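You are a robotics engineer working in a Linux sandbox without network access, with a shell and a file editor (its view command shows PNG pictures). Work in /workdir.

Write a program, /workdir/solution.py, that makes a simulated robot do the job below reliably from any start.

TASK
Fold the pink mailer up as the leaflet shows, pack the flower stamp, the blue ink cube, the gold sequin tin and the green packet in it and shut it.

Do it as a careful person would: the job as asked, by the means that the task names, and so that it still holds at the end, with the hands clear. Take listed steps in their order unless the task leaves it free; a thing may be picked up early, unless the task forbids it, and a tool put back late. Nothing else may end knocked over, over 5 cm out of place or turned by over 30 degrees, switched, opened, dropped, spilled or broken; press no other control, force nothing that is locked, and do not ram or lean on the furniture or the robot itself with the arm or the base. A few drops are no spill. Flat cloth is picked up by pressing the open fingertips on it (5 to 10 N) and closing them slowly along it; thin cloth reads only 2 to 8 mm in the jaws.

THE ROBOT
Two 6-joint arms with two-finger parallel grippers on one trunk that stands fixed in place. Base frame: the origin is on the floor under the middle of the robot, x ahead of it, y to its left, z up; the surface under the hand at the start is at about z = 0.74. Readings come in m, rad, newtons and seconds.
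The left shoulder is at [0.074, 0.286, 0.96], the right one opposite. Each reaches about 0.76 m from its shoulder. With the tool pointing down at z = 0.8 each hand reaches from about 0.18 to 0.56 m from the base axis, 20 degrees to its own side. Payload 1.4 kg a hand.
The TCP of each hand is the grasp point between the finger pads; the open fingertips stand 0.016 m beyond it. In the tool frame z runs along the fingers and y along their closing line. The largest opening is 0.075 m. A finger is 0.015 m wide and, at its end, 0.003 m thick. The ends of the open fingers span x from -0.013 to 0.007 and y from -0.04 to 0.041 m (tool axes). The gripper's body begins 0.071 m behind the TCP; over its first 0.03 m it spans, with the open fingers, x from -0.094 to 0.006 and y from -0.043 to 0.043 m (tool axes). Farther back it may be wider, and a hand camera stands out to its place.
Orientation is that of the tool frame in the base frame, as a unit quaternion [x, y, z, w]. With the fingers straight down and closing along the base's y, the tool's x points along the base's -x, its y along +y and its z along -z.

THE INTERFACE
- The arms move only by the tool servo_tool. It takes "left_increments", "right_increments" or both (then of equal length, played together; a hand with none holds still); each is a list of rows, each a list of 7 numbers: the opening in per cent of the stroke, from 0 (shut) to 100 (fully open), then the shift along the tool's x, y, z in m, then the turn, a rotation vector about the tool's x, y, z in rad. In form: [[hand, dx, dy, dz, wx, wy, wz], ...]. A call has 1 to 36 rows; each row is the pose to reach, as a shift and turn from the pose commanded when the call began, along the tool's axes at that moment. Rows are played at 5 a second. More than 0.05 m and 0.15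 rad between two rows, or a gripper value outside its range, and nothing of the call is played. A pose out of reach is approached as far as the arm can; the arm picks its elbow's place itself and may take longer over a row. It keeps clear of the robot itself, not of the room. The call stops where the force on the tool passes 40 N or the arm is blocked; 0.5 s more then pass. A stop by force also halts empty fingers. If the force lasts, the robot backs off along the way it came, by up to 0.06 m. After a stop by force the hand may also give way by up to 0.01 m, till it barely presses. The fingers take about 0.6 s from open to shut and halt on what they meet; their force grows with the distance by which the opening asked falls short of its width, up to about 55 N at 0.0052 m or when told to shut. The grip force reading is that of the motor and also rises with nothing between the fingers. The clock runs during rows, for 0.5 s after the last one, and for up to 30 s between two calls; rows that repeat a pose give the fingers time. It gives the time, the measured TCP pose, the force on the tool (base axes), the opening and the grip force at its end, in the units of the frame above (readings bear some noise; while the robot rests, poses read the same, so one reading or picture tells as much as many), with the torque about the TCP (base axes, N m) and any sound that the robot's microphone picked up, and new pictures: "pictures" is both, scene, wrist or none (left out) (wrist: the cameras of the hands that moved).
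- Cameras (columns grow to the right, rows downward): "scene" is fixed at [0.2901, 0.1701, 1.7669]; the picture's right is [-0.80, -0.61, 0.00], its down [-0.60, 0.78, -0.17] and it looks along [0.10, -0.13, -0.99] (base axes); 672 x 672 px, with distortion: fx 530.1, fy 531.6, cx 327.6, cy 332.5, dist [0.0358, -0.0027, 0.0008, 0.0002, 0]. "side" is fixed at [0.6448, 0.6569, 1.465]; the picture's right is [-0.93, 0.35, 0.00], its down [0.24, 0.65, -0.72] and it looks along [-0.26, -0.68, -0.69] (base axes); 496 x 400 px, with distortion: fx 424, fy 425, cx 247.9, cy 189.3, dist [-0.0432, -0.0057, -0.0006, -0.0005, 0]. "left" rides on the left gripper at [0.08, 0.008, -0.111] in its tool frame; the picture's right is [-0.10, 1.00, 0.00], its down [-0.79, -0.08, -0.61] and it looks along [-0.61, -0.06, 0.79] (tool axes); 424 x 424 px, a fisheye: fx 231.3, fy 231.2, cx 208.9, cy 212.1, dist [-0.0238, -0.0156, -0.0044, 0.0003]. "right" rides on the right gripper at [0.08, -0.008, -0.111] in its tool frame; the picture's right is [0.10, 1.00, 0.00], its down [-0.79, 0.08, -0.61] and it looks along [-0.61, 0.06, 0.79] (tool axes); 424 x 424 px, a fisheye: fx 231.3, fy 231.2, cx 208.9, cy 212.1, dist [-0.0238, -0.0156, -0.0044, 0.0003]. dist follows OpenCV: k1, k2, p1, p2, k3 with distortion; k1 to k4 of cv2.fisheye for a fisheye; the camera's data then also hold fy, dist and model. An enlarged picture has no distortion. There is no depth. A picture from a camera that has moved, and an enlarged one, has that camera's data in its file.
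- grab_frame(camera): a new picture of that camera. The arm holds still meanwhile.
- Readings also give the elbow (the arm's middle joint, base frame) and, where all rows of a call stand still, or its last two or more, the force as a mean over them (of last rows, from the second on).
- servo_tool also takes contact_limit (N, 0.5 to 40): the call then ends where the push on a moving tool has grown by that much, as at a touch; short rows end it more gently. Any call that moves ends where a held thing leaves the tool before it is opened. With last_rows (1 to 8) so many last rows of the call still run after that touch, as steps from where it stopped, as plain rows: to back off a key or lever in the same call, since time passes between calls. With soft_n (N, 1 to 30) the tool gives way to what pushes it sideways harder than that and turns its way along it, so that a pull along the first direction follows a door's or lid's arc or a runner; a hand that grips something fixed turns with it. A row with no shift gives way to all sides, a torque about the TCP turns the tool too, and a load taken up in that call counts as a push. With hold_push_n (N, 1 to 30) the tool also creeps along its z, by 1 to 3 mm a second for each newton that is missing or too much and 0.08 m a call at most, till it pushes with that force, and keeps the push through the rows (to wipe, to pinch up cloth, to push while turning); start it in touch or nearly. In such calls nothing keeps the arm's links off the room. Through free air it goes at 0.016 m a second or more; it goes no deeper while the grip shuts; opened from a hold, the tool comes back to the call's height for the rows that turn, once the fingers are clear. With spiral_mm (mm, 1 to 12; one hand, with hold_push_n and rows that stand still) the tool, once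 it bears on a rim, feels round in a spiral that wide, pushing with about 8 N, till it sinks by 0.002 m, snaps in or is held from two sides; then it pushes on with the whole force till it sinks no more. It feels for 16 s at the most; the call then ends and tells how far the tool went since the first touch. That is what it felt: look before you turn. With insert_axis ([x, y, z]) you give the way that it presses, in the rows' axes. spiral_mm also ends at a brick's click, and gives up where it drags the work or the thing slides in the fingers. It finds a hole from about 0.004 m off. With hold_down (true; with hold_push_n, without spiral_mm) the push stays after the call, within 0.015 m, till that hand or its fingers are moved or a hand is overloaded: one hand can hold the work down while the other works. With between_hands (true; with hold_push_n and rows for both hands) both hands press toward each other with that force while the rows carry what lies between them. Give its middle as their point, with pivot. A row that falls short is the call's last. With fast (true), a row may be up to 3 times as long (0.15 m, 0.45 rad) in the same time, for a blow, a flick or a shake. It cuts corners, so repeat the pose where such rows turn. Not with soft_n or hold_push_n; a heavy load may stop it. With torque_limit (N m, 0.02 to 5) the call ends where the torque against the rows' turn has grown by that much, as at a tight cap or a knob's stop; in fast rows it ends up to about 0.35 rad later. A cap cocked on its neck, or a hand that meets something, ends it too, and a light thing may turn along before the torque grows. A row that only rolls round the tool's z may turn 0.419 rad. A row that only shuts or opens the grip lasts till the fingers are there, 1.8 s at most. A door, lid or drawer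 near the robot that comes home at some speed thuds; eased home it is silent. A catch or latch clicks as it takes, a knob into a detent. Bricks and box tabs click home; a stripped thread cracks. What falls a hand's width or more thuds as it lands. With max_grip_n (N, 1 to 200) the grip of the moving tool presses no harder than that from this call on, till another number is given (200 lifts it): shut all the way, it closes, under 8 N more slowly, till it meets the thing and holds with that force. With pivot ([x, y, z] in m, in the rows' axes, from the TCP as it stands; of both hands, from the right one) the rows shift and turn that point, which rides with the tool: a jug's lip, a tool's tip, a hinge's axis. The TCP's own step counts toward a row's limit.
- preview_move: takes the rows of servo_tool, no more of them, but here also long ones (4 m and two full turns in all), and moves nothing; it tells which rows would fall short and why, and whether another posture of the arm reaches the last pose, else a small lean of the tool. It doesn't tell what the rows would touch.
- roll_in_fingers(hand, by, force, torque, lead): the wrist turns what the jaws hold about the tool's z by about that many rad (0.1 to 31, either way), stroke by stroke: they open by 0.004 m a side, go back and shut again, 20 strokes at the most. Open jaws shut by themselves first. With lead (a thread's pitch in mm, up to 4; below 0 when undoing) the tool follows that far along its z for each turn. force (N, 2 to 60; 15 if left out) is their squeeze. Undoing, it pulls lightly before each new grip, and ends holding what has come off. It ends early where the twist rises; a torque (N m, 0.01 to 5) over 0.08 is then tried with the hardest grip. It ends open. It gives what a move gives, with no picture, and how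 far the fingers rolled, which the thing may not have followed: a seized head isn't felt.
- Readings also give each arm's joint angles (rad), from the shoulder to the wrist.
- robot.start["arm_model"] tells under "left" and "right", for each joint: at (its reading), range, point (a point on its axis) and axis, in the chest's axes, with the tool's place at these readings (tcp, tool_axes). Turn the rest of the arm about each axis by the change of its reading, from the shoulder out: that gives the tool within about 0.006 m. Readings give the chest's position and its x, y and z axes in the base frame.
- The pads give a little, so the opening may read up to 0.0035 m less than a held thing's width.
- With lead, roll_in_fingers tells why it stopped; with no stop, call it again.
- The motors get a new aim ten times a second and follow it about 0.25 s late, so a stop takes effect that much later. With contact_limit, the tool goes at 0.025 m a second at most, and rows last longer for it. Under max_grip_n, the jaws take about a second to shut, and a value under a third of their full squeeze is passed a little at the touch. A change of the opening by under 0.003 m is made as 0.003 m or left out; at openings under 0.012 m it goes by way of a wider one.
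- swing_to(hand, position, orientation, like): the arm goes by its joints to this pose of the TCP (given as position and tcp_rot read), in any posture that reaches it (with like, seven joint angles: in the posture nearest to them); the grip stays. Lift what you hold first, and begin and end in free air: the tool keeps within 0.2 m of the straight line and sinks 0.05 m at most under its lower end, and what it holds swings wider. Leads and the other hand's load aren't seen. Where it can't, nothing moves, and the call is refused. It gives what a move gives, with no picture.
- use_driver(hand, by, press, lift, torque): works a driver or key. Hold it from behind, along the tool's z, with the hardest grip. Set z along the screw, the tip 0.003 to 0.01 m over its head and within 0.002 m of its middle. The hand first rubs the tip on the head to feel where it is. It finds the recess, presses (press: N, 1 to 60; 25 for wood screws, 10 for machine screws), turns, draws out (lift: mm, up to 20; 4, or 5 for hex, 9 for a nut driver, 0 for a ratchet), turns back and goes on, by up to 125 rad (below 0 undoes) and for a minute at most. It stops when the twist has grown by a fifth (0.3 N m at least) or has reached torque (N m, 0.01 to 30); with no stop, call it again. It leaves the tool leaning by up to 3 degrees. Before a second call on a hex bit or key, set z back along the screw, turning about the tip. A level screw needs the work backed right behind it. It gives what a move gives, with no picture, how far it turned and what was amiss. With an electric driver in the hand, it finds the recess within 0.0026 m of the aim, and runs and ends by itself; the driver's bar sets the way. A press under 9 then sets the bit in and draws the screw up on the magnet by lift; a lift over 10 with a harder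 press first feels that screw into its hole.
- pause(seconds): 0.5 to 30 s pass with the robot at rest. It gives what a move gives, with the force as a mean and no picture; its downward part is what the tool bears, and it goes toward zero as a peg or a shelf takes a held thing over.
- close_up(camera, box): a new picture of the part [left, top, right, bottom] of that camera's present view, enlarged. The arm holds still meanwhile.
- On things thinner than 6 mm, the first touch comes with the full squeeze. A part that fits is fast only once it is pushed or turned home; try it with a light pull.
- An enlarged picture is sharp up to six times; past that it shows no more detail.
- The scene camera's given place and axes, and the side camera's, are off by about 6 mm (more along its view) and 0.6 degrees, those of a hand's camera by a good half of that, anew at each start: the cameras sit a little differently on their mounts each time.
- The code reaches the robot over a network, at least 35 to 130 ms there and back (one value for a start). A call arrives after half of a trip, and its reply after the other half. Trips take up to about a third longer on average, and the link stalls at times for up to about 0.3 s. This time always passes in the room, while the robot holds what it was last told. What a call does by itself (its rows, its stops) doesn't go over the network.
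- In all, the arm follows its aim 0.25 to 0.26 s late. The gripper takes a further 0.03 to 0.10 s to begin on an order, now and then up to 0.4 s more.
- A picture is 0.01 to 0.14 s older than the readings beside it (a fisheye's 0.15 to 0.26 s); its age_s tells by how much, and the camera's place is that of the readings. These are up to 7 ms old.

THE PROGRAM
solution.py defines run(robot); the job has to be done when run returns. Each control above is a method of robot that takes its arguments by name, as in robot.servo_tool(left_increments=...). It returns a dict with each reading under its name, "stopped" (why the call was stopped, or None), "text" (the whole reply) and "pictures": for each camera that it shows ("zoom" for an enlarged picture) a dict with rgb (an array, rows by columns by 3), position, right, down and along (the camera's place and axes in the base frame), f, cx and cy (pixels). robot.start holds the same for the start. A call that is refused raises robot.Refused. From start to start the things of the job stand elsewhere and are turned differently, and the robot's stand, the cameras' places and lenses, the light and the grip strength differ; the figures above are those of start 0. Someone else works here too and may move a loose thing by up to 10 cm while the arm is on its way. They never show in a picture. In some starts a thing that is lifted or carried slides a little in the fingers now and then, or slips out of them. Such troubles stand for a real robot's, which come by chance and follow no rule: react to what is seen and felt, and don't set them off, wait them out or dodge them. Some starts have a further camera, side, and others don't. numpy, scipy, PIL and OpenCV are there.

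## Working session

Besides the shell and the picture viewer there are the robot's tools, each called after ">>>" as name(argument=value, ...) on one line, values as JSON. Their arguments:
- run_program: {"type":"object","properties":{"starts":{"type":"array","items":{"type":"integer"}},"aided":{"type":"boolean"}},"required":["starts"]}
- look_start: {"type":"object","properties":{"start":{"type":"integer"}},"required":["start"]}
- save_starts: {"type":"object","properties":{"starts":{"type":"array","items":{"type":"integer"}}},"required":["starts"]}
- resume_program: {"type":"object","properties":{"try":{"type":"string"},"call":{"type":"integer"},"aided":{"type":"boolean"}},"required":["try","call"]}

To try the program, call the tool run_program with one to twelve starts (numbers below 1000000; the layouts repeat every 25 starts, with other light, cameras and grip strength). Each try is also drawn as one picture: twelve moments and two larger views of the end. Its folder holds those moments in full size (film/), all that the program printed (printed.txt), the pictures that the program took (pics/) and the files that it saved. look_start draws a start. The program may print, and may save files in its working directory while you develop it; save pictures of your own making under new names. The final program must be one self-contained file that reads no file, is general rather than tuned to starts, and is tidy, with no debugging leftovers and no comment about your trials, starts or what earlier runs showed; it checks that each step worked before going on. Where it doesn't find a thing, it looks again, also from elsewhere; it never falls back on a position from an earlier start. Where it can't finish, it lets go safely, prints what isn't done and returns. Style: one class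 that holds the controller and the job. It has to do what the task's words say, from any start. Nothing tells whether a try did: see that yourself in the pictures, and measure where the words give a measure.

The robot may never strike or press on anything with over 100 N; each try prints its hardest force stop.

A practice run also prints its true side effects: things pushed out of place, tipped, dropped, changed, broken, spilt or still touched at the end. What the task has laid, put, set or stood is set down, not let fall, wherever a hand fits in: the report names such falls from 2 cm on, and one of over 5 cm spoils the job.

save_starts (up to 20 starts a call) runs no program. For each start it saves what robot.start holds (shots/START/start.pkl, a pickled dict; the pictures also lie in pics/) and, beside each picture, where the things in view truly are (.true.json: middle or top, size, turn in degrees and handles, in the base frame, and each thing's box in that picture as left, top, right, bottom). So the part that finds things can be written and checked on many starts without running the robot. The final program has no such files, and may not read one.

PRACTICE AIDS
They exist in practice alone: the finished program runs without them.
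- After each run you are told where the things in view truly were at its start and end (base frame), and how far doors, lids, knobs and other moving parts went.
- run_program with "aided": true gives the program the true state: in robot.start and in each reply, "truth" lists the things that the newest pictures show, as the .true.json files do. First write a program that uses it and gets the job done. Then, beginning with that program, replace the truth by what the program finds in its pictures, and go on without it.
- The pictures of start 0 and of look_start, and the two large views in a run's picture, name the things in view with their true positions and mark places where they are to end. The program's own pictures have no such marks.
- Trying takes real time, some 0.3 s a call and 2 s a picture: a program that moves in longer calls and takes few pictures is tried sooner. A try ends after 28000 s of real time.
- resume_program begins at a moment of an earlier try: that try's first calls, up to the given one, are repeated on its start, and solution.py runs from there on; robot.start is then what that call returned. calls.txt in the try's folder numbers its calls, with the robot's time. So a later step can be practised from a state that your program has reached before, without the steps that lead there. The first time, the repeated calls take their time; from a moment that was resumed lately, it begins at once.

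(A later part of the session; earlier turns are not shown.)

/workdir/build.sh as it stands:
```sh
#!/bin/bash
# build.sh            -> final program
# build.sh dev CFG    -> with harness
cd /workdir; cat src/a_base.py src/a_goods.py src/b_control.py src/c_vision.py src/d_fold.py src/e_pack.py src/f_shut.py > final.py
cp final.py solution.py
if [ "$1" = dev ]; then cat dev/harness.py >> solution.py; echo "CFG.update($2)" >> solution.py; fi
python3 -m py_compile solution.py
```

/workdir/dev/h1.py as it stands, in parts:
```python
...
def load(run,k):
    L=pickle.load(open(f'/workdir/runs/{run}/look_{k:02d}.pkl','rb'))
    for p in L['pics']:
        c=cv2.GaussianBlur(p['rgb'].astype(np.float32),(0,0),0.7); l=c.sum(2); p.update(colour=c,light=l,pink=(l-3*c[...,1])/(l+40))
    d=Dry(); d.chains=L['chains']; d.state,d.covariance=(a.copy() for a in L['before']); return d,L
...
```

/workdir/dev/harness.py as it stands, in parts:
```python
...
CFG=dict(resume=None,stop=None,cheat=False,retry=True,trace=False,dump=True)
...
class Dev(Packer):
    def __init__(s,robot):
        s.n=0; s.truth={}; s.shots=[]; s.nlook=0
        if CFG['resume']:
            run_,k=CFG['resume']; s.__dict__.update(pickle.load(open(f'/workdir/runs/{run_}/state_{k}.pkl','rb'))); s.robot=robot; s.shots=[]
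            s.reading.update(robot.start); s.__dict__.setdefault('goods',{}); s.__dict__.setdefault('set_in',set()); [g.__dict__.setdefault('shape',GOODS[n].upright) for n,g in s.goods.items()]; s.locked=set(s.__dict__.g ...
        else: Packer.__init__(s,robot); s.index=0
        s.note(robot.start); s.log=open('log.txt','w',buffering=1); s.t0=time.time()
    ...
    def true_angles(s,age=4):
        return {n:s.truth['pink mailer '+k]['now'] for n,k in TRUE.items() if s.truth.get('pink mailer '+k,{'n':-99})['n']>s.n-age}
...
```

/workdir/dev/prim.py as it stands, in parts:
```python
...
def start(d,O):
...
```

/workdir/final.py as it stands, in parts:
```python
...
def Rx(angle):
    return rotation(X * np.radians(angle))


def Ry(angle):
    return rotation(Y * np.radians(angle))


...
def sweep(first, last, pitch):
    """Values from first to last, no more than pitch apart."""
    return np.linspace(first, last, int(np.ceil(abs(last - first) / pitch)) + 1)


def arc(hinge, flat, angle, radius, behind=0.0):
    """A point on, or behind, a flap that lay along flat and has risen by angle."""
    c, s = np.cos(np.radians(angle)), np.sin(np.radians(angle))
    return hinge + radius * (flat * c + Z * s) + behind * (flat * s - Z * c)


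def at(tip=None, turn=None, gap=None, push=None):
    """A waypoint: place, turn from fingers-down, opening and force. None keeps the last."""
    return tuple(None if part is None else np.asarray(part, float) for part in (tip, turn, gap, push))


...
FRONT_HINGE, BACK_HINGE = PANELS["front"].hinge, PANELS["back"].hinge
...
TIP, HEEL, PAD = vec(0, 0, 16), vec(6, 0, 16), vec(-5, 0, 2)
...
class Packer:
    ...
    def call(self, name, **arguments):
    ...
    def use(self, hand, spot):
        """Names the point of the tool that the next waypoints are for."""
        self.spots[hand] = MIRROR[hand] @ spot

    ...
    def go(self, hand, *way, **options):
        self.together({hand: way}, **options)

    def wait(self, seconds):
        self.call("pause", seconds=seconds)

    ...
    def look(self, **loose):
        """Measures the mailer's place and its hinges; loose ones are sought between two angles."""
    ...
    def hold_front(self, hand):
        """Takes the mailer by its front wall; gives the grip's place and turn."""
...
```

```bash
cd /workdir && cat > dev/side.py <<'E'
import sys,re,glob
for run in sys.argv[1:]:
  for f in sorted(glob.glob(f'/workdir/runs/{run}_start*/log.txt')):
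    L=open(f).read().split('\n'); out=[]; cur=None; back=''
    for l in L:
        if l.startswith('  look') and 'back=' in l: back=re.search(r'back=(\S+)',l).group(1); ears=' '.join(re.findall(r'[LR][FB]E=\S+',l))
        m=re.match(r'#(\d+) t=\S+ (\w+) (\w) tip=\[(.*?)\] err=\[(.*?)\] rot=(\S+) F=\[(.*?)\] gap=(\S+)',l)
        if m and m[2] in('squeeze_side','lock_side'):
            if cur is None: cur=dict(h=m[3],n=m[1],rows=[],clicks=[],back=back)
            cur['rows'].append((m[2],[float(x) for x in m[4].split()],[float(x) for x in m[7].split()],float(m[8])))
        elif 'heard' in l and cur is not None and 'click' in l: cur['clicks'].append((len(cur['rows']),l.count('click')))
        elif m and cur is not None or (l.startswith('Trace') and cur):
            R=cur['rows']; sq=[r for r in R if r[0]=='squeeze_side']; lk=[r for r in R if r[0]=='lock_side']
            s=f"{f.split('/')[3]:12s} {cur['h']} #{cur['n']} back={cur['back']} nsq={len(sq)//2} in={sq[0][1]} sq={sq[-1][1]} g={sq[-1][3]} "
            s+='F='+','.join(f'{r[2][2]:.0f}' for r in lk[:-2])+' clicks='+str([(a-len(sq),b) for a,b in cur['clicks']])
            print(s); cur=None
E
python3 dev/side.py 102
```

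```text
102_start11  r #207 back=69/70 nsq=1 in=[-3.0, -86.9, 25.1] sq=[-8.2, -97.3, 36.7] g=8.3 F=-1,0,2,4,9,11,14,17,21 clicks=[(8, 2)]
102_start11  l #248 back=89/88 nsq=1 in=[-4.3, 88.7, 23.6] sq=[-7.0, 92.7, 38.7] g=9.0 F=-0,0,10,18 clicks=[(3, 2)]
102_start15  r #180 back=69/69 nsq=1 in=[-4.3, -87.6, 25.3] sq=[-9.4, -97.2, 35.1] g=8.5 F=-3,1,2,4,8,12,17,20 clicks=[(7, 2)]
102_start15  l #220 back=88/88 nsq=1 in=[-3.4, 87.7, 23.7] sq=[-7.6, 93.4, 38.5] g=8.5 F=-0,1,10,18 clicks=[(3, 2)]
102_start16  r #267 back=68/69 nsq=1 in=[-2.5, -86.8, 25.9] sq=[-9.2, -96.9, 36.0] g=8.4 F=-2,1,1,5,10,12,16,16 clicks=[(7, 2)]
102_start16  l #307 back=89/88 nsq=1 in=[-4.5, 87.8, 25.5] sq=[-8.7, 96.9, 38.7] g=8.7 F=-1,-0,1,4,15,18 clicks=[(5, 2)]
102_start17  r #181 back=70/70 nsq=1 in=[-3.3, -87.9, 25.6] sq=[-10.0, -97.8, 35.9] g=8.3 F=-2,0,1,2,6,10,14,17,21 clicks=[(8, 2)]
102_start17  l #222 back=89/88 nsq=1 in=[-4.4, 87.8, 25.4] sq=[-10.1, 96.0, 38.4] g=8.6 F=-0,-0,2,4,14 clicks=[(4, 2)]
102_start19  r #197 back=68/69 nsq=1 in=[-2.8, -87.3, 25.7] sq=[-7.5, -97.5, 36.3] g=8.8 F=-2,1,1,5,9,12,14,16,21 clicks=[(8, 2)]
102_start19  l #238 back=88/88 nsq=1 in=[-4.0, 88.9, 24.0] sq=[-9.3, 97.4, 38.0] g=8.8 F=-2,-0,2,2,14,21 clicks=[(5, 2)]
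102_start20  r #181 back=71/71 nsq=1 in=[-2.6, -86.7, 26.1] sq=[-7.9, -97.5, 36.7] g=8.5 F=-0,1,2,5,9,12,16 clicks=[(6, 2)]
102_start20  l #220 back=89/89 nsq=1 in=[-4.0, 88.1, 24.9] sq=[-10.2, 97.6, 38.0] g=8.5 F=-2,-0,1,8,12,17 clicks=[(5, 2)]
102_start21  r #182 back=69/69 nsq=1 in=[-2.9, -87.9, 25.3] sq=[-9.0, -96.5, 35.6] g=8.6 F=-2,2,2,7,9,13,18,22,26,27,30 clicks=[]
102_start21  r #220 back=85/85 nsq=1 in=[-8.0, -94.2, 22.3] sq=[-8.4, -95.5, 37.8] g=8.6 F=-1,4,10,13,17,19,22 clicks=[(6, 2)]
102_start21  l #259 back=89/88 nsq=1 in=[-3.8, 89.2, 25.1] sq=[-9.0, 96.8, 37.7] g=9.0 F=-2,1,2,6,15,22 clicks=[(5, 2)]
102_start22  r #177 back=69/69 nsq=1 in=[-4.2, -86.6, 25.4] sq=[-9.8, -97.7, 36.5] g=8.4 F=-1,-0,4,7,10,13,16 clicks=[(6, 2)]
102_start22  l #216 back=90/88 nsq=1 in=[-3.7, 89.1, 24.4] sq=[-8.5, 96.3, 37.9] g=8.7 F=-1,1,1,5,16 clicks=[(4, 2)]
102_start23  r #180 back=69/70 nsq=1 in=[-2.6, -87.0, 26.6] sq=[-8.5, -95.4, 35.7] g=8.5 F=-2,1,2,6,9,14,17,21 clicks=[(7, 2)]
102_start23  l #220 back=88/88 nsq=1 in=[-3.2, 87.0, 25.6] sq=[-8.1, 95.9, 38.9] g=8.9 F=-2,1,1,4,15,22 clicks=[(5, 2)]
102_start7   r #176 back=69/70 nsq=1 in=[-3.7, -87.4, 25.5] sq=[-9.3, -96.5, 35.3] g=8.7 F=-3,1,1,6,7,14,18,23,28,29,31 clicks=[]
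102_start7   r #214 back=87/86 nsq=1 in=[-8.4, -94.8, 22.7] sq=[-10.7, -95.3, 35.5] g=8.7 F=-0,1,4,9,13,18 clicks=[(5, 2)]
102_start7   l #252 back=89/88 nsq=1 in=[-4.1, 88.0, 24.9] sq=[-9.2, 96.9, 38.2] g=8.7 F=-1,1,1,14,20 clicks=[(4, 2)]
102_start9   r #179 back=68/69 nsq=1 in=[-3.7, -86.6, 26.3] sq=[-9.9, -98.2, 35.5] g=8.6 F=-3,0,-1,2,5,11,15,18,20,20,19 clicks=[]
102_start9   r #221 back=80/82 nsq=1 in=[-5.2, -89.4, 25.1] sq=[-7.8, -94.9, 37.4] g=2.1 F= clicks=[]
102_start9   r #246 back=84/85 nsq=1 in=[-7.1, -94.3, 23.2] sq=[-7.7, -94.3, 37.8] g=2.1 F= clicks=[]
102_start9   r #275 back=83/84 nsq=1 in=[-8.0, -95.8, 22.2] sq=[-8.4, -95.4, 36.6] g=2.1 F= clicks=[]
```

```bash
cd /workdir && python3 - <<'E'
p='dev/harness.py'; s=open(p).read()
old="            run_,k=CFG['resume']; s.__dict__"
new="""            cands=CFG['resume'] if isinstance(CFG['resume'],list) else [CFG['resume']]
            def miss(c):
                r=pickle.load(open(f'/workdir/runs/{c[0]}/state_{c[1]}.pkl','rb'))['reading']
                return sum(np.linalg.norm(np.subtract(r[k],robot.start[k])) for k in ('left_position','right_position'))+1e-4*abs(r['t']-robot.start['t'])
            run_,k=min(cands,key=miss); print('resumed',run_,k); s.__dict__"""
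assert old in s; open(p,'w').write(s.replace(old,new))
E
./build.sh dev "resume=[('102_start7',7),('102_start9',7),('102_start21',7)],stop=8,retry=False,trace=[7],loud=False"
awk '/^== 2/{f=1} f{print} /RuntimeError/{if(f)exit}' runs/102_start18/log.txt | cut -c1-170 | grep -v "^  File\|^    " | sed 's/ q=.*//' | head -70
```

```text
== 2 laying the blank out @29 t=35.0 real=75
#30 t=39.2 lay_out l tip=[ 91.2 125.6  64. ] err=[1.3 0.6 1. ] rot=0.1 F=[-1.5  0.6  0.1] gap=0.0
#30 t=39.2 lay_out r tip=[  88.7 -124.7   63.1] err=[-1.3  0.3  0.1] rot=0.5 F=[-0.8 -0.4 -0.8] gap=0.0
  look0 #33 share=0.90 box=[406.4  92.6 -13.6] d=[0.4 5.6 0.4] tilt=0.0 
#34 t=41.2 lay_out l tip=[ 91.8 125.6  12.9] err=[1.8 0.6 0.9] rot=0.1 F=[-0.8 -0.4 -0.2] gap=0.0
#34 t=41.2 lay_out r tip=[  90.3 -124.4   12.8] err=[0.3 0.6 0.8] rot=0.3 F=[ 0.2  0.7 -0.2] gap=0.0
#35 t=42.8 lay_out l tip=[ 88.5 125.3   1.9] err=[-1.5  0.3 -1.1] rot=0.4 F=[ 0.6 -0.6 12.1] gap=0.0
#35 t=42.8 lay_out r tip=[  88.  -125.7    3.2] err=[-1.9 -0.7  0.2] rot=0.3 F=[-2.4 -2.2 17.2] gap=0.0
#36 t=47.0 slide l tip=[ -2.4 228.    2.4] err=[ 3.2 -5.6 -0.6] rot=2.3 F=[ 2.8 -1.7 12.9] gap=0.0
#36 t=47.0 slide r tip=[75.4 -2.9  4.8] err=[5.2 1.7 1.8] rot=1.7 F=[ 1.3 -4.4 11.2] gap=0.0
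#37 t=49.1 lay_out l tip=[ 89.3 125.3  91.7] err=[-0.7  0.3 -1.3] rot=0.3 F=[-0.2 -0.4 -0.4] gap=74.9
#37 t=49.1 lay_out r tip=[  89.4 -126.1   90.9] err=[-0.6 -1.1 -2.1] rot=0.1 F=[-0.8 -0.  -0.3] gap=74.6
  look1 #40 share=0.90 box=[386.4 172.9   4.5] d=[0.4 6.9 0.5] tilt=0.0 
#41 t=51.0 lay_out l tip=[ 90.2 126.   63.1] err=[0.3 1.  0.1] rot=0.2 F=[-3.3  0.3 -0.2] gap=0.0
#41 t=51.0 lay_out r tip=[  89.7 -125.    64.4] err=[-0.3 -0.   1.4] rot=0.4 F=[-0.6 -0.2  0.7] gap=0.0
  look2 #44 share=0.91 box=[386.3 172.    4.4] d=[0.3 6.  0.4] tilt=0.0 
#45 t=52.9 lay_out l tip=[ 91.  125.4  12.5] err=[1.  0.4 0.5] rot=0.1 F=[-0.  -0.2  1. ] gap=0.0
#45 t=52.9 lay_out r tip=[  89.2 -124.6   13.3] err=[-0.8  0.4  1.3] rot=0.3 F=[-0.6 -0.4  0.3] gap=0.0
#46 t=54.5 lay_out l tip=[ 90.3 125.7   1.9] err=[ 0.3  0.7 -1.1] rot=0.2 F=[2.2 0.6 9.2] gap=0.0
#46 t=54.5 lay_out r tip=[  87.6 -126.2    2.7] err=[-2.4 -1.2 -0.3] rot=0.5 F=[-1.2 -1.7 14.4] gap=0.0
#47 t=57.2 slide l tip=[ 80.1 141.2   1.9] err=[-0.8 -2.  -1.1] rot=1.1 F=[ 3.8 -2.  10.9] gap=0.0
#47 t=57.2 slide r tip=[  82.3 -110.7    2.9] err=[ 3.  -3.9 -0.1] rot=1.6 F=[ 1.2 -5.  12.8] gap=0.0
#48 t=59.2 lay_out l tip=[ 90.1 123.5  92.5] err=[ 0.1 -1.5 -0.5] rot=0.1 F=[ 0.2  0.7 -0.3] gap=74.9
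#48 t=59.2 lay_out r tip=[  90.4 -127.    91. ] err=[ 0.4 -2.  -2. ] rot=0.5 F=[ 0.7 -0.6 -1.1] gap=74.9
  look3 #51 share=0.91 box=[380.6 180.3   6.1] d=[-0.4  6.3  0.1] tilt=0.0 
== 3 the back wall @51 t=59.2 real=130
#52 t=61.9 bear_on r tip=[149.2 -50.8  12.2] err=[-0.8 -0.8  1.2] rot=0.3 F=[-3.  -2.3  1. ] gap=74.9
#53 t=63.7 lean r tip=[149.2 -51.1  -1.7] err=[-0.8 -1.  -4.7] rot=0.2 F=[-1.4 -1.9 10.1] gap=74.9
#54 t=64.7 lean r tip=[146.8 -53.2  -7.7] err=[ -3.2  -3.2 -10.7] rot=0.5 F=[ 1.4  1.1 19.5] gap=74.9
#55 t=65.5 lean r tip=[146.8 -53.3  -9.4] err=[ -3.2  -3.3 -12.4] rot=0.3 F=[ 0.2  1.1 22.7] gap=74.9
#56 t=67.3 raise_wing l tip=[192.5 165.7  47.9] err=[0.5 0.2 1.4] rot=0.5 F=[-2.5 -0.4 -0. ] gap=41.0
  look4 #59 share=0.90 box=[381.2 179.9   6.3] d=[0.2 5.9 0.3] tilt=0.0 
#60 t=69.1 raise_wing l tip=[192.  144.9  10.1] err=[-0.  -0.6  0.6] rot=0.4 F=[ 1.2 -0.4  0.2] gap=41.0
#61 t=70.5 raise_wing l tip=[191.9 144.3   0.2] err=[-0.1 -0.2  1.2] rot=0.2 F=[-0.   0.5 -0.1] gap=41.0
#62 t=72.1 raise_wing l tip=[190.8 132.8  -1.6] err=[-1.2 -7.7 -0.6] rot=0.8 F=[-1.6  9.5  8.3] gap=41.9
#62 t=72.1 raise_wing r tip=[143.1 -42.7  -7.9] err=[ -6.    7.  -10.7] rot=1.8 F=[ 0.4 -0.  20. ] gap=74.9
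#63 t=77.8 raise_wing l tip=[183.7  98.6  41.2] err=[ -8.3 -16.7  -8.6] rot=4.0 F=[-1.5  0.3 -0.4] gap=41.0
#64 t=79.8 raise_wing l tip=[197.5 173.5  48.9] err=[0.5 0.1 1.4] rot=0.3 F=[-0.3  1.  -0.3] gap=41.0
#64 t=79.8 raise_wing r tip=[145.7 -51.9  -9.3] err=[ -3.4  -2.1 -12.1] rot=0.7 F=[ 1.2  0.7 23.7] gap=74.9
  look5 #67 share=0.91 box=[381.2 178.    6. ] d=[-0.8  6.  -0. ] tilt=0.0 LW=11/11
#68 t=82.2 bear_on r tip=[130.9 -65.3 -14.9] err=[-19.1 -15.3 -25.9] rot=5.8 F=[-5.9 -5.8 27.4] gap=74.9
#69 t=83.8 lean r tip=[149.  -51.4  -2.8] err=[-1.  -1.4 -5.8] rot=0.4 F=[-0.6 -0.5 10.9] gap=74.9
#70 t=84.9 lean r tip=[146.2 -52.8  -7.9] err=[ -3.8  -2.7 -10.9] rot=0.5 F=[ 0.2  0.5 18.6] gap=74.9
#71 t=85.7 lean r tip=[144.5 -54.5 -10. ] err=[ -5.5  -4.5 -13. ] rot=0.7 F=[-0.6 -0.8 24.3] gap=74.9
#72 t=86.7 raise_wing l tip=[189.9 165.9  44.9] err=[-2.1  0.4 -1.6] rot=0.5 F=[ 1.1  0.7 -0.5] gap=41.0
  look6 #75 share=0.90 box=[382.3 178.9   5.9] d=[-0.7  5.9 -0.1] tilt=0.0 
#76 t=88.5 raise_wing l tip=[192.2 145.7  11.1] err=[0.2 0.2 1.6] rot=0.3 F=[2.1 0.2 0.1] gap=41.0
#77 t=89.9 raise_wing l tip=[192.2 145.1   0.5] err=[0.2 0.6 1.5] rot=0.2 F=[-2.8  0.4  0.9] gap=41.0
#78 t=91.6 raise_wing l tip=[190.3 130.9  -1.5] err=[-1.7 -9.6 -0.5] rot=0.9 F=[-0.4 11.6 12.7] gap=41.9
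#78 t=91.6 raise_wing r tip=[140.6 -42.7  -8.2] err=[ -8.    7.9 -11.1] rot=1.9 F=[-0.7 -0.2 18.3] gap=74.9
#79 t=97.2 raise_wing l tip=[184.  100.1  37.9] err=[ -8.  -15.2 -11.8] rot=3.3 F=[3.  1.3 1. ] gap=41.3
#80 t=99.2 raise_wing l tip=[198.5 174.   48.1] err=[1.5 0.5 0.6] rot=0.3 F=[-2.4  0.8 -0.2] gap=41.0
#80 t=99.2 raise_wing r tip=[142.6 -51.3  -9.5] err=[ -6.   -0.8 -12.4] rot=1.1 F=[-0.4 -0.5 23.2] gap=74.9
  look7 #83 share=0.88 box=[382.8 175.1   5.2] d=[-0.2  6.1  0.2] tilt=0.0 LW=33/30
#84 t=102.8 take_flat_wing l tip=[196.7 152.7   6. ] err=[0.7 0.7 1. ] rot=0.6 F=[-2.2 -0.7  1.5] gap=28.2
#85 t=104.2 take_flat_wing l tip=[203.4 130.9   7.3] err=[ 7.4 10.9  2.3] rot=2.2 F=[ 1.2 10.9  7.8] gap=27.8
#86 t=105.1 take_flat_wing l tip=[211.2 131.3  26.7] err=[ 7.2 10.9 -2.5] rot=3.0 F=[ 1.3 10.3  3.6] gap=9.3
#87 t=106.7 pinch l tip=[205.5 121.5  27.4] err=[ 1.5  1.2 -1.7] rot=1.2 F=[-0.9 -0.3  0.2] gap=0.0
Traceback (most recent call last):
```

View /workdir/runs/102_start18/film.png

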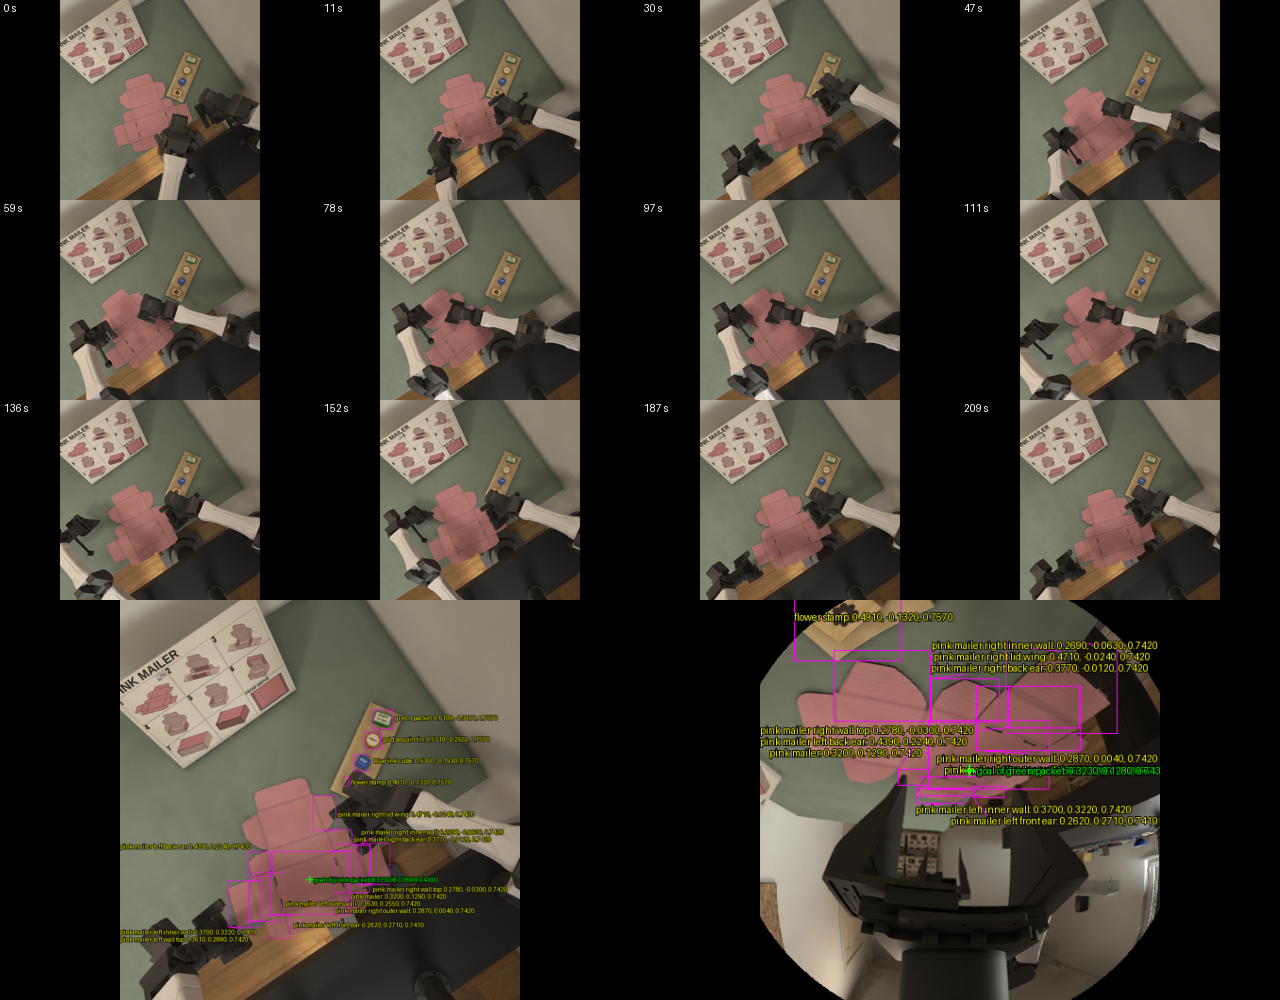

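>>> resume_program(try="102_start9", call=162, aided=true)

```text
start 9: the program ran to its end; ended at 336 s after 31 calls; force stops 0; side effects: swap box front is still touched; picture: runs/103_start9/film.png
truly, at the start (base frame, m): pink mailer middle [0.374, 0.173, 0.741], turned -92.0 degrees; flower stamp middle [0.409, -0.306, 0.757], turned -50.0 degrees; pink mailer inside top [0.378, 0.173, 0.743], turned -92.0 degrees; blue ink cube middle [0.469, -0.265, 0.757], turned -64.0 degrees; gold sequin tin middle [0.531, -0.223, 0.757], turned -56.0 degrees; green packet middle [0.591, -0.183, 0.757], turned -52.0 degrees; pink mailer right front ear middle [0.279, 0.054, 0.741], turned to -0.0 degrees (shut 90.0, open 0.0); pink mailer front wall middle [0.282, 0.176, 0.741], turned to 0.0 degrees (shut 90.0, open 0.0); pink mailer right outer wall middle [0.37, 0.043, 0.741], turned to 0.0 degrees (shut 90.0, open 0.0); pink mailer right wall top middle [0.369, 0.008, 0.741], turned to 0.0 degrees (shut 90.0, open 0.0); pink mailer right inner wall middle [0.368, -0.026, 0.741], turned to 0.0 degrees (shut 90.0, open 0.0); pink mailer right back ear middle [0.462, 0.048, 0.741], turned to 0.0 degrees (shut 90.0, open 0.0); pink mailer left front ear middle [0.286, 0.298, 0.741], turned to -0.0 degrees (shut 90.0, open 0.0); pink mailer back wall middle [0.468, 0.17, 0.741], turned to -0.0 degrees (shut 90.0, open 0.0); pink mailer left outer wall middle [0.378, 0.303, 0.741], turned to 0.0 degrees (shut 90.0, open 0.0); swap goods board middle [0.5, -0.244, 0.744], turned -56.0 degrees
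truly, at the end (base frame, m): pink mailer middle [0.409, 0.125, 0.742], turned -86.0 degrees; flower stamp middle [0.409, -0.306, 0.757], turned -50.0 degrees; pink mailer inside top [0.413, 0.125, 0.743], turned -86.0 degrees; blue ink cube middle [0.469, -0.265, 0.757], turned -64.0 degrees; gold sequin tin middle [0.531, -0.223, 0.757], turned -56.0 degrees; green packet middle [0.591, -0.183, 0.757], turned -52.0 degrees; pink mailer left front ear middle [0.369, 0.217, 0.771], turned to 92.0 degrees (shut 90.0, open 0.0); pink mailer right inner wall middle [0.416, 0.016, 0.811], turned to 68.0 degrees (shut 90.0, open 0.0); pink mailer front wall middle [0.348, 0.121, 0.773], turned to 90.5 degrees (shut 90.0, open 0.0); pink mailer right wall top middle [0.418, -0.012, 0.795], turned to 36.2 degrees (shut 90.0, open 0.0); pink mailer right front ear middle [0.381, 0.028, 0.772], turned to 89.5 degrees (shut 90.0, open 0.0); pink mailer right outer wall middle [0.416, 0.007, 0.767], turned to 51.7 degrees (shut 90.0, open 0.0); pink mailer right back ear middle [0.453, 0.031, 0.776], turned to 86.3 degrees (shut 90.0, open 0.0); pink mailer left outer wall middle [0.401, 0.255, 0.742], turned to 0.7 degrees (shut 90.0, open 0.0); pink mailer left back ear middle [0.441, 0.222, 0.775], turned to 91.0 degrees (shut 90.0, open 0.0); pink mailer right lid wing middle [0.52, 0.022, 0.855], turned to -1.5 degrees (shut 90.0, open 0.0)
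truly, parts that move: pink mailer right front ear turns from 90 (shut) to 0 (open) degrees: -0 at the start, -62.9 to 153.4 on the way, 89.5 at the end; pink mailer front wall turns from 90 (shut) to 0 (open) degrees: 0 at the start, 0 to 156.2 on the way, 90.5 at the end; pink mailer right outer wall turns from 90 (shut) to 0 (open) degrees: 0 at the start, -14.2 to 90.4 on the way, 51.7 at the end; pink mailer right wall top turns from 90 (shut) to 0 (open) degrees: 0 at the start, -0.3 to 65.8 on the way, 36.2 at the end; pink mailer right inner wall turns from 90 (shut) to 0 (open) degrees: 0 at the start, 0 to 115.3 on the way, 68 at the end; pink mailer right back ear turns from 90 (shut) to 0 (open) degrees: 0 at the start, -66.1 to 147.9 on the way, 86.3 at the end; pink mailer left front ear turns from 90 (shut) to 0 (open) degrees: -0 at the start, -62.9 to 157.5 on the way, 92 at the end; pink mailer back wall turns from 90 (shut) to 0 (open) degrees: -0 at the start, -0.1 to 90.2 on the way, 83 at the end
resumed 102_start9 7
== 7 the right wall @162 t=285.6 real=0
Trouble with the right wall: the right wall's tabs did not click.
```

>>> resume_program(try="102_start7", call=159, aided=true)

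```text
start 7: the program ran to its end; ended at 338 s after 44 calls; force stops 0; side effects: none; picture: runs/104_start7/film.png
truly, at the start (base frame, m): pink mailer middle [0.342, 0.081, 0.741], turned -82.0 degrees; flower stamp middle [0.481, -0.457, 0.757], turned 6.0 degrees; pink mailer inside top [0.345, 0.082, 0.743], turned -82.0 degrees; blue ink cube middle [0.48, -0.384, 0.757], turned -8.0 degrees; gold sequin tin middle [0.48, -0.31, 0.757], turned 0.0 degrees; green packet middle [0.479, -0.237, 0.757], turned 4.0 degrees; pink mailer front wall middle [0.25, 0.068, 0.741], turned to 0.0 degrees (shut 90.0, open 0.0); pink mailer right front ear middle [0.269, -0.053, 0.741], turned to -0.0 degrees (shut 90.0, open 0.0); pink mailer right outer wall middle [0.36, -0.047, 0.741], turned to 0.0 degrees (shut 90.0, open 0.0); pink mailer right wall top middle [0.365, -0.082, 0.741], turned to 0.0 degrees (shut 90.0, open 0.0); pink mailer left front ear middle [0.233, 0.189, 0.741], turned to -0.0 degrees (shut 90.0, open 0.0); pink mailer back wall middle [0.434, 0.095, 0.741], turned to -0.0 degrees (shut 90.0, open 0.0); pink mailer left outer wall middle [0.323, 0.21, 0.741], turned to 0.0 degrees (shut 90.0, open 0.0); pink mailer right inner wall middle [0.37, -0.116, 0.741], turned to 0.0 degrees (shut 90.0, open 0.0); pink mailer right back ear middle [0.45, -0.027, 0.741], turned to 0.0 degrees (shut 90.0, open 0.0); pink mailer left wall top middle [0.318, 0.244, 0.741], turned to 0.0 degrees (shut 90.0, open 0.0)
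truly, at the end (base frame, m): pink mailer middle [0.399, 0.117, 0.741], turned -85.0 degrees; flower stamp middle [0.481, -0.457, 0.757], turned 6.0 degrees; pink mailer inside top [0.403, 0.117, 0.743], turned -85.0 degrees; blue ink cube middle [0.48, -0.384, 0.757], turned -8.0 degrees; gold sequin tin middle [0.48, -0.31, 0.757], turned 0.0 degrees; green packet middle [0.479, -0.237, 0.757], turned 4.0 degrees; pink mailer right lid wing middle [0.492, 0.015, 0.862], turned to -0.0 degrees (shut 90.0, open 0.0); pink mailer left lid wing middle [0.471, 0.235, 0.862], turned to 0.9 degrees (shut 90.0, open 0.0); pink mailer right wall top middle [0.408, 0.022, 0.804], turned to 92.8 degrees (shut 90.0, open 0.0); pink mailer left inner wall middle [0.38, 0.315, 0.743], turned to -0.0 degrees (shut 90.0, open 0.0); pink mailer left wall top middle [0.383, 0.281, 0.742], turned to 0.1 degrees (shut 90.0, open 0.0); pink mailer right outer wall middle [0.408, 0.019, 0.773], turned to 89.6 degrees (shut 90.0, open 0.0); pink mailer right inner wall middle [0.408, 0.026, 0.773], turned to 86.5 degrees (shut 90.0, open 0.0); pink mailer left outer wall middle [0.387, 0.246, 0.742], turned to 0.8 degrees (shut 90.0, open 0.0); pink mailer right back ear middle [0.443, 0.026, 0.773], turned to 89.5 degrees (shut 90.0, open 0.0); pink mailer left front ear middle [0.356, 0.208, 0.772], turned to 91.0 degrees (shut 90.0, open 0.0)
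truly, parts that move: pink mailer front wall turns from 90 (shut) to 0 (open) degrees: 0 at the start, 0 to 156.9 on the way, 90.2 at the end; pink mailer right front ear turns from 90 (shut) to 0 (open) degrees: -0 at the start, -65.1 to 153.9 on the way, 89.5 at the end; pink mailer right outer wall turns from 90 (shut) to 0 (open) degrees: 0 at the start, -12.7 to 90.4 on the way, 89.6 at the end; pink mailer right wall top turns from 90 (shut) to 0 (open) degrees: 0 at the start, -0.4 to 98.1 on the way, 92.8 at the end; pink mailer left front ear turns from 90 (shut) to 0 (open) degrees: -0 at the start, -65.1 to 155.8 on the way, 91 at the end; pink mailer back wall turns from 90 (shut) to 0 (open) degrees: -0 at the start, -0.1 to 92.2 on the way, 88 at the end; pink mailer left outer wall turns from 90 (shut) to 0 (open) degrees: 0 at the start, 0 to 6.2 on the way, 0.8 at the end; pink mailer right inner wall turns from 90 (shut) to 0 (open) degrees: 0 at the start, 0 to 109.4 on the way, 86.5 at the end
resumed 102_start7 7
== 7 the right wall @159 t=272.1 real=0
== 8 the left wall @203 t=338.0 real=184
```

```bash
cd /workdir; for r in 103_start9 104_start7; do echo "--- $r"; grep -v "^  File\|^     all" runs/$r/log.txt | sed 's/ q=.*//; s/ t=[0-9.]*//; s/ err=[^]]*]//; s/ rot=[0-9.]*//; s/LFE=[0-9]* //; s/LBE=[0-9]* //; s/lid=[-0-9]* //' | awk '/^#/{printf "%s", $0; next} /true/{print; next} /heard/{print}' | sed 's/  */ /g' | sed -n '6,28p' | cut -c1-200; done
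```

```text
--- 103_start9
#171 right_back r tip=[ 62.4 -79.7 36.5] F=[ 3.7 -2.2 -1.1] gap=0.0 true front=91 back=90 RFE=90 RBE=86 RW=-10 [410. 126. 2. 0.]
#172 right_back r tip=[ 84.2 -178.6 40.5] F=[ 2. 0.7 -0.8] gap=0.0 true front=90 RBE=86 [410. 127. 3. 0.]
#173 roll_side r tip=[ -6.5 -248.7 14.2] F=[0.6 0.5 0.6] gap=0.0 true front=90 back=79 [410. 127. 3. 0.]
#174 roll_side l tip=[-61.1 61.2 35.9] F=[-1.6 0. 0.5] gap=2.3 true front=90 back=79 LO=6 [412. 128. 4. 6.]
#175 roll_side r tip=[ -8. -214.7 9.1] F=[-2. 0.3 0.7] gap=0.0 true front=90 back=79 LO=6 RFE=90 [412. 129. 3. 6.]
#176 roll_side l tip=[-62.4 56.4 30.5] F=[-0.8 -1.1 8.3] gap=2.3 true front=90 RFE=90 RBE=86 RO=9 RT=5 RI=4 [412. 127. 4. 0.]
#177 roll_side r tip=[ -7.8 -103.5 114.8] F=[-0.7 -2. -0. ] gap=0.0 true front=90 RFE=90 RBE=88 RO=83 RT=7 RI=6 [412. 127. 4. 0.]
#178 roll_side r tip=[ -4. -82. 30.7] F=[-0.6 -0.9 2.9] gap=33.0 true front=90 back=81 RFE=90 RBE=92 RO=90 RT=65 RI=84 [412. 128. 4. 0.]
#179 squeeze_side r tip=[ -3.2 -86.4 27.1] F=[1.7 1. 1.9] gap=29.1 true front=90 back=81 RFE=90 RBE=89 RO=89 RT=65 RI=91 [412. 128. 4. 0.]
#180 squeeze_side r tip=[-10. -98.6 36.1] F=[ 0.3 -0.1 -4.4] gap=8.6 true front=91 back=82 LO=2 RFE=90 RBE=90 RO=90 RT=64 RI=115 [408. 120. 3. 2.]
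#181 lock_side r tip=[-10.1 -99.1 35.2] F=[ 0.2 -1.3 -2.4] gap=8.6 true front=91 back=83 LO=2 RFE=90 RBE=90 RO=90 RT=64 RI=115 [408. 120. 3. 2.]
#182 lock_side r tip=[ -9.2 -98.5 33.9] F=[-0. -0.6 0.2] gap=8.3 true front=91 back=83 LO=2 RFE=90 RBE=90 RO=90 RT=65 RI=115 [409. 121. 3. 2.]
#183 lock_side r tip=[ -9.7 -97.6 30.7] F=[0.1 0.5 1.4] gap=8.3 true front=91 back=83 RFE=90 RBE=90 RO=90 RT=66 RI=114 [409. 123. 3. 1.]
#184 lock_side r tip=[ -8.5 -95.8 28. ] F=[-1.7 -1.3 2.3] gap=8.6 true front=91 back=83 RFE=90 RBE=90 RO=90 RT=66 RI=114 [409. 125. 3. 1.]
#185 lock_side r tip=[ -8.7 -95.5 27.1] F=[-1.2 -2. 7.3] gap=8.6 true front=91 back=83 RFE=90 RBE=90 RO=90 RT=66 RI=114 [409. 125. 4. 1.]
#186 lock_side r tip=[ -8.7 -96.2 25.3] F=[-0.9 -2. 10.7] gap=8.6 true front=91 back=83 RFE=90 RBE=90 RO=90 RT=66 RI=114 [409. 125. 4. 1.]
#187 lock_side r tip=[ -8.2 -96.2 24.6] F=[-1.8 -2.7 15.1] gap=8.6 true front=91 back=83 RFE=90 RBE=90 RO=90 RT=65 RI=114 [409. 125. 4. 0.]
#188 lock_side r tip=[ -8. -96.1 24.5] F=[-2.9 -1.7 20.9] gap=8.3 true front=91 back=83 RFE=90 RBE=90 RO=90 RT=65 RI=114 [409. 125. 4. 0.]
#189 lock_side r tip=[ -8.6 -95.9 23.3] F=[-2.9 -2.5 22.9] gap=8.6 true front=91 back=83 RFE=90 RBE=90 RO=90 RT=65 RI=114 [409. 125. 4. 0.]
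#190 lock_side r tip=[ -8.1 -96.3 23.2] F=[-5.3 -4.3 27.8] gap=8.6 true front=91 back=83 RFE=90 RBE=90 RO=90 RT=66 RI=114 [409. 125. 4. 0.]
#191 lock_side r tip=[ -8.6 -98.1 19.5] F=[-5.2 -2.9 29.2] gap=8.6 true front=91 back=83 RFE=90 RBE=90 RO=90 RT=66 RI=114 [409. 125. 4. 0.]
#192 lock_side r tip=[ -8.7 -94. 10.5] F=[-1.1 -0.3 0.9] gap=30.7 true front=91 back=83 RFE=90 RBE=89 RO=89 RT=60 RI=106 [409. 125. 4. 0.]
#193 lock_side r tip=[ -8.4 -93.7 96.9] F=[ 0.1 0.2 -0.8] gap=30.4 true front=90 RFE=90 RBE=86 RO=52 RT=36 RI=68 [409. 125. 4. 0.]
--- 104_start7
#168 right_back r tip=[ 62.9 -79.2 37.9] F=[ 5.3 -2.1 -0.5] gap=0.0 true front=90 back=92 RFE=90 RBE=87 [399. 120. 5. 0.]
#169 right_back r tip=[ 83.6 -178.4 39.5] F=[ 0.7 -0.2 -1.1] gap=0.0 true front=90 RBE=87 [400. 121. 5. 0.]
#170 roll_side r tip=[ -8.9 -250.2 11.2] F=[-1. 0.2 1. ] gap=0.0 true front=90 back=87 [400. 121. 5. 0.]
#171 roll_side l tip=[-59.7 59.7 37.4] F=[-1. -0.3 0.6] gap=2.3 true front=90 back=87 LO=6 [400. 122. 6. 6.]
#172 roll_side r tip=[ -7.7 -213.9 9.4] F=[-0.2 0. 1. ] gap=0.0 true front=90 back=87 LO=6 RFE=90 [400. 122. 6. 6.]
#173 roll_side l tip=[-61.4 54.8 31.8] F=[ 0.1 0.3 12.2] gap=2.3 true front=90 RFE=90 RBE=87 RO=8 RT=5 RI=4 [400. 121. 6. 0.]
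#174 roll_side r tip=[ -7.5 -104. 114.2] F=[-1.7 -1.9 -0.6] gap=0.0 true front=90 RFE=90 RBE=89 RO=83 RT=7 RI=6 [400. 120. 6. 0.]
#175 roll_side r tip=[ -4.4 -81.5 29.4] F=[-0.4 -1.2 2.8] gap=33.4 true front=90 back=87 RFE=90 RBE=90 RO=89 RT=98 RI=50 [400. 121. 6. 0.]
#176 squeeze_side r tip=[ -3.6 -87.5 25. ] F=[-0.2 0.9 2.8] gap=30.8 true front=90 back=87 RFE=90 RBE=89 RO=89 RT=98 RI=58 [400. 121. 6. 0.]
#177 squeeze_side r tip=[ -9.4 -96.7 35.3] F=[ 1.4 0.7 -6. ] gap=8.4 true front=91 back=86 RFE=90 RBE=90 RO=90 RT=71 RI=109 [398. 115. 5. 2.]
#178 lock_side r tip=[ -9.8 -97. 33.9] F=[-0.8 -1.8 -3.1] gap=9.1 true front=91 back=86 RFE=90 RBE=90 RO=90 RT=71 RI=109 [398. 115. 5. 2.]
#179 lock_side r tip=[ -9.9 -97.2 32.4] F=[-0.1 -1.1 0.7] gap=9.1 true front=91 back=86 RFE=90 RBE=90 RO=90 RT=71 RI=109 [398. 115. 5. 1.]
#180 lock_side r tip=[ -9.3 -96.7 30.5] F=[-0.6 -0.6 2.3] gap=9.1 true front=91 back=86 RFE=90 RBE=90 RO=90 RT=72 RI=108 [398. 116. 5. 1.]
#181 lock_side r tip=[ -8.5 -95.6 28.5] F=[-0.4 -1.2 3.8] gap=9.1 true front=90 back=86 RFE=90 RBE=90 RO=90 RT=72 RI=108 [398. 117. 5. 0.]
#182 lock_side r tip=[ -9.1 -96.1 27.1] F=[-1. -1.4 7.4] gap=9.1 true front=90 back=86 RFE=90 RBE=90 RO=90 RT=72 RI=108 [398. 117. 5. 0.]
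#183 lock_side r tip=[ -8.5 -96.1 27.2] F=[-2.6 -2.5 13.3] gap=9.1 true front=90 back=86 RFE=90 RBE=90 RO=90 RT=72 RI=108 [398. 117. 5. 0.]
#184 lock_side r tip=[ -8.4 -97. 25.8] F=[-4.1 -1.9 15.4] gap=9.1 true front=90 back=86 RFE=90 RBE=90 RO=90 RT=74 RI=106 [398. 117. 5. 0.]
 heard 185 click, click
#185 lock_side r tip=[ -7.6 -97.6 25.1] F=[-4.6 -3.1 20.8] gap=9.1 true front=90 back=86 RFE=90 RBE=90 RO=90 RT=80 RI=101 [398. 117. 5. 0.]
#186 lock_side r tip=[ -8.6 -95. 16.8] F=[-0.2 -0.3 -0.6] gap=30.0 true front=90 back=88 RFE=90 RBE=90 RO=90 RT=80 RI=100 [398. 117. 5. 0.]
#187 lock_side r tip=[ -8.1 -95.5 97.4] F=[ 0. 0.5 -1. ] gap=30.0 true front=90 RFE=90 RBE=90 RO=90 RT=80 RI=100 [398. 117. 5. 0.]
#188 level_top r tip=[ -5.2 -93.1 77.8] F=[ 0.2 -0.1 0.8] gap=0.0 true front=90 RFE=90 RBE=90 RO=90 RT=80 RI=100 [398. 117. 5. 0.]
#189 level_top r tip=[ -4.6 -92.8 70.4] F=[-0.2 0. -0.9] gap=0.0 true front=90 RFE=90 RBE=90 RO=90 RT=80 RI=100 [398. 117. 5. 0.]
```

```bash
cd /workdir && cat > dev/back.py <<'E'
import sys,re,glob
for run in sys.argv[1:]:
  for f in sorted(glob.glob(f'/workdir/runs/{run}_start*/log.txt')):
    out=[]
    for l in open(f):
        if l.startswith('== '):
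            k=int(l.split()[1])
            if 3<k<9: out.append(f'|{k}:')
        if l.startswith('     all') and 3<=k<9:
            m=re.search(r' back=(\d+)(/\d+)?',l); n=re.search(r' lid=(-?\d+)(/-?\d+)?',l)
            if m and int(m[1])>55: out.append((m[2][1:] if m[2] else '~'+m[1])+(f'({n[2][1:]})' if n and n[2] and k in(3,7) else ''))
    print(f.split('/')[3],' '.join(out))
E
python3 dev/back.py 101 102; grep -n "fold_back l\|fold_back r" runs/102_start9/log.txt | sed 's/ q=.*//' | tail -12
```

```text
101_start0 ~91 |4: ~91 |5: 87 ~80 |6: 81 ~67 |7: 68 ~89 |8: 88 ~90
101_start1 ~91 |4: ~91 |5: 90 ~80 |6: 81 ~69 |7: 70 ~89 |8: 88 ~89
101_start10 ~92 |4: ~90 |5: 89 ~81 |6: 81 ~70 |7: 70 ~89 |8: 88 ~90
101_start11 ~91 |4: ~90 |5: 89 ~80 |6: 80 ~69 |7: 69 ~89 |8: 88 ~90
101_start12 ~91 |4: ~90 |5: 88 ~81 |6: 81 ~70 |7: 70 ~89 |8: 88 ~90
101_start13 ~93 |4: ~92 |5: 89 ~82 |6: 81 ~69 |7: 70 ~89 |8: 88 ~90
101_start14 ~92 |4: ~92 |5: 90 ~81 |6: 82 ~69 |7: 70 ~89 |8: 88 ~90
101_start16 ~92 |4: ~91 |5: 90 ~81 |6: 81 ~68 |7: 69 ~89 |8: 88 ~90
101_start4 ~89 |4: ~89 |5: 87 ~82 |6: 82 ~71 |7: 72 ~89 |8: 88 ~89
101_start5 ~92 |4: ~91 |5: 90 ~81 |6: 81 ~70 |7: 71 ~89 |8: 88 ~90
101_start7 ~92 |4: ~89 |5: 88 ~81 |6: 81 ~70 |7: 70 ~89 |8: 88 ~90
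101_start9 ~91 |4: ~89 |5: 89 ~80 |6: 81 ~70 |7: 71 ~88 |8: 88 ~89
102_start11 ~91 |4: ~90 |5: 88 ~81 |6: 81 ~69 |7: 70 ~89 |8: 88 ~90
102_start15 ~91 |4: ~90 |5: 89 ~80 |6: 81 ~68 |7: 69 ~89 |8: 88 ~89
102_start16 ~92 |4: ~92 |5: 90 ~81 |6: 81 ~68 |7: 69 ~89 |8: 88 ~90
102_start17 ~92 |4: ~91 |5: 90 ~81 |6: 81 ~70 |7: 70 ~89 |8: 88 ~90
102_start18 
102_start19 ~90 |4: ~90 |5: 89 ~80 |6: 81 ~68 |7: 69 ~88 |8: 88 ~89
102_start20 ~93 |4: ~90 |5: 89 ~81 |6: 82 ~70 |7: 71 ~89 |8: 89 ~89
102_start21 ~91 |4: ~91 |5: 90 ~81 |6: 81 ~69 |7: 69 ~85 85 ~89 |8: 88 ~89
102_start22 ~92 |4: ~92 |5: 90 ~81 |6: 81 ~69 |7: 69 ~90 |8: 88 ~91
102_start23 ~93 |4: ~91 |5: 90 ~81 |6: 81 ~69 |7: 70 ~89 |8: 88 ~89
102_start7 ~91 |4: ~89 |5: 88 ~81 |6: 81 ~69 |7: 70 ~86 86 ~89 |8: 88 ~90
102_start9 ~90 |4: ~89 |5: 88 ~79 |6: 80 ~67 |7: 69 ~81 82 ~84 85 ~83 84
90:#78 t=117.9 fold_back r tip=[  -2.2 -203.1   68.7] err=[-2.2  1.9 -1.3] rot=0.2 F=[ 0.8  0.1 -0.5] gap=74.9
96:#85 t=126.9 fold_back l tip=[-31.6 130.  111.5] err=[-0.3 -0.4  1.7] rot=0.7 F=[0.3 1.6 2.7] gap=2.6
97:#86 t=128.1 fold_back l tip=[-31.8 129.8 111.4] err=[-0.5 -0.5  1.7] rot=0.4 F=[0.6 0.4 2.7] gap=2.1
98:#87 t=129.8 fold_back l tip=[-12.1 130.8 115.7] err=[0.9 0.5 1.2] rot=1.7 F=[-4.7  5.3 18.7] gap=2.1
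99:#88 t=130.8 fold_back l tip=[ -6.1 131.3 114.4] err=[0.6 0.9 0.6] rot=1.3 F=[-4.3  6.8 21.5] gap=2.1
100:#89 t=131.8 fold_back l tip=[ -8.6 131.2 110.6] err=[0.5 0.9 0.6] rot=1.1 F=[-3.7  6.5 21.5] gap=2.1
101:#90 t=132.7 fold_back l tip=[-11.4 131.2 107.2] err=[-0.3  0.8  1.2] rot=0.9 F=[-3.8  6.9 22.9] gap=2.1
102:#91 t=133.7 fold_back l tip=[-13.9 131.2 104.6] err=[-1.1  0.8  2.6] rot=1.0 F=[-5.3  7.3 25. ] gap=2.1
103:#93 t=145.4 fold_back l tip=[ 75.6 136.9 141.4] err=[-5.7  6.5 -1.2] rot=3.4 F=[-2.1  0.2  1.3] gap=2.1
```

```bash
cd /workdir && cat exp.sh && cat > dev/e61.py <<'E'
class Exp(Dev):
    def tb(s,tag):
        s.call('grab_frame',camera='scene'); s.call('grab_frame',camera='left'); t=s.true_angles(3); print(tag,s.reading['t'],{k:t.get(k) for k in('back','lid','right_back_ear','left_back_ear')})
    def run(s):
        hand='right'
        s.hold_front('left'); s.look(back=(56,100))
        def behind(angle, out=0.0, force=0.0):
            return at(arc(BACK_HINGE + (78 + out) * Y, X, angle, np.interp(angle, (40, 90), (52, 38)), 3), Rx(-62) @ Ry(-12), 0, -force * X)
        s.use(hand, HEEL); s.go(hand, behind(45, 100)); s.go(hand, behind(45), step=15)
        for w,far,f in((0,96,2),(5,96,2),(12,96,2),(0,104,4),(6,104,4),(6,110,7)):
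            s.go(hand, *(behind(a, force=f) for a in sweep(55, far, 11)), step=10, dwell=1)
            if w: s.wait(w)
            s.tb(f'pushed w={w} far={far} f={f}')
            s.go(hand, behind(55)); s.tb('  let go'); s.wait(8); s.tb('  8 s later')
def run(robot): Exp(robot).run()
E
./exp.sh dev/e61.py "resume=[('102_start7',7),('102_start9',7)],retry=False,loud=False"
```

```text
#!/bin/bash
# exp.sh FILE CFG
cd /workdir; ./build.sh dev "$2"; cat $1 >> solution.py; python3 -m py_compile solution.py
```

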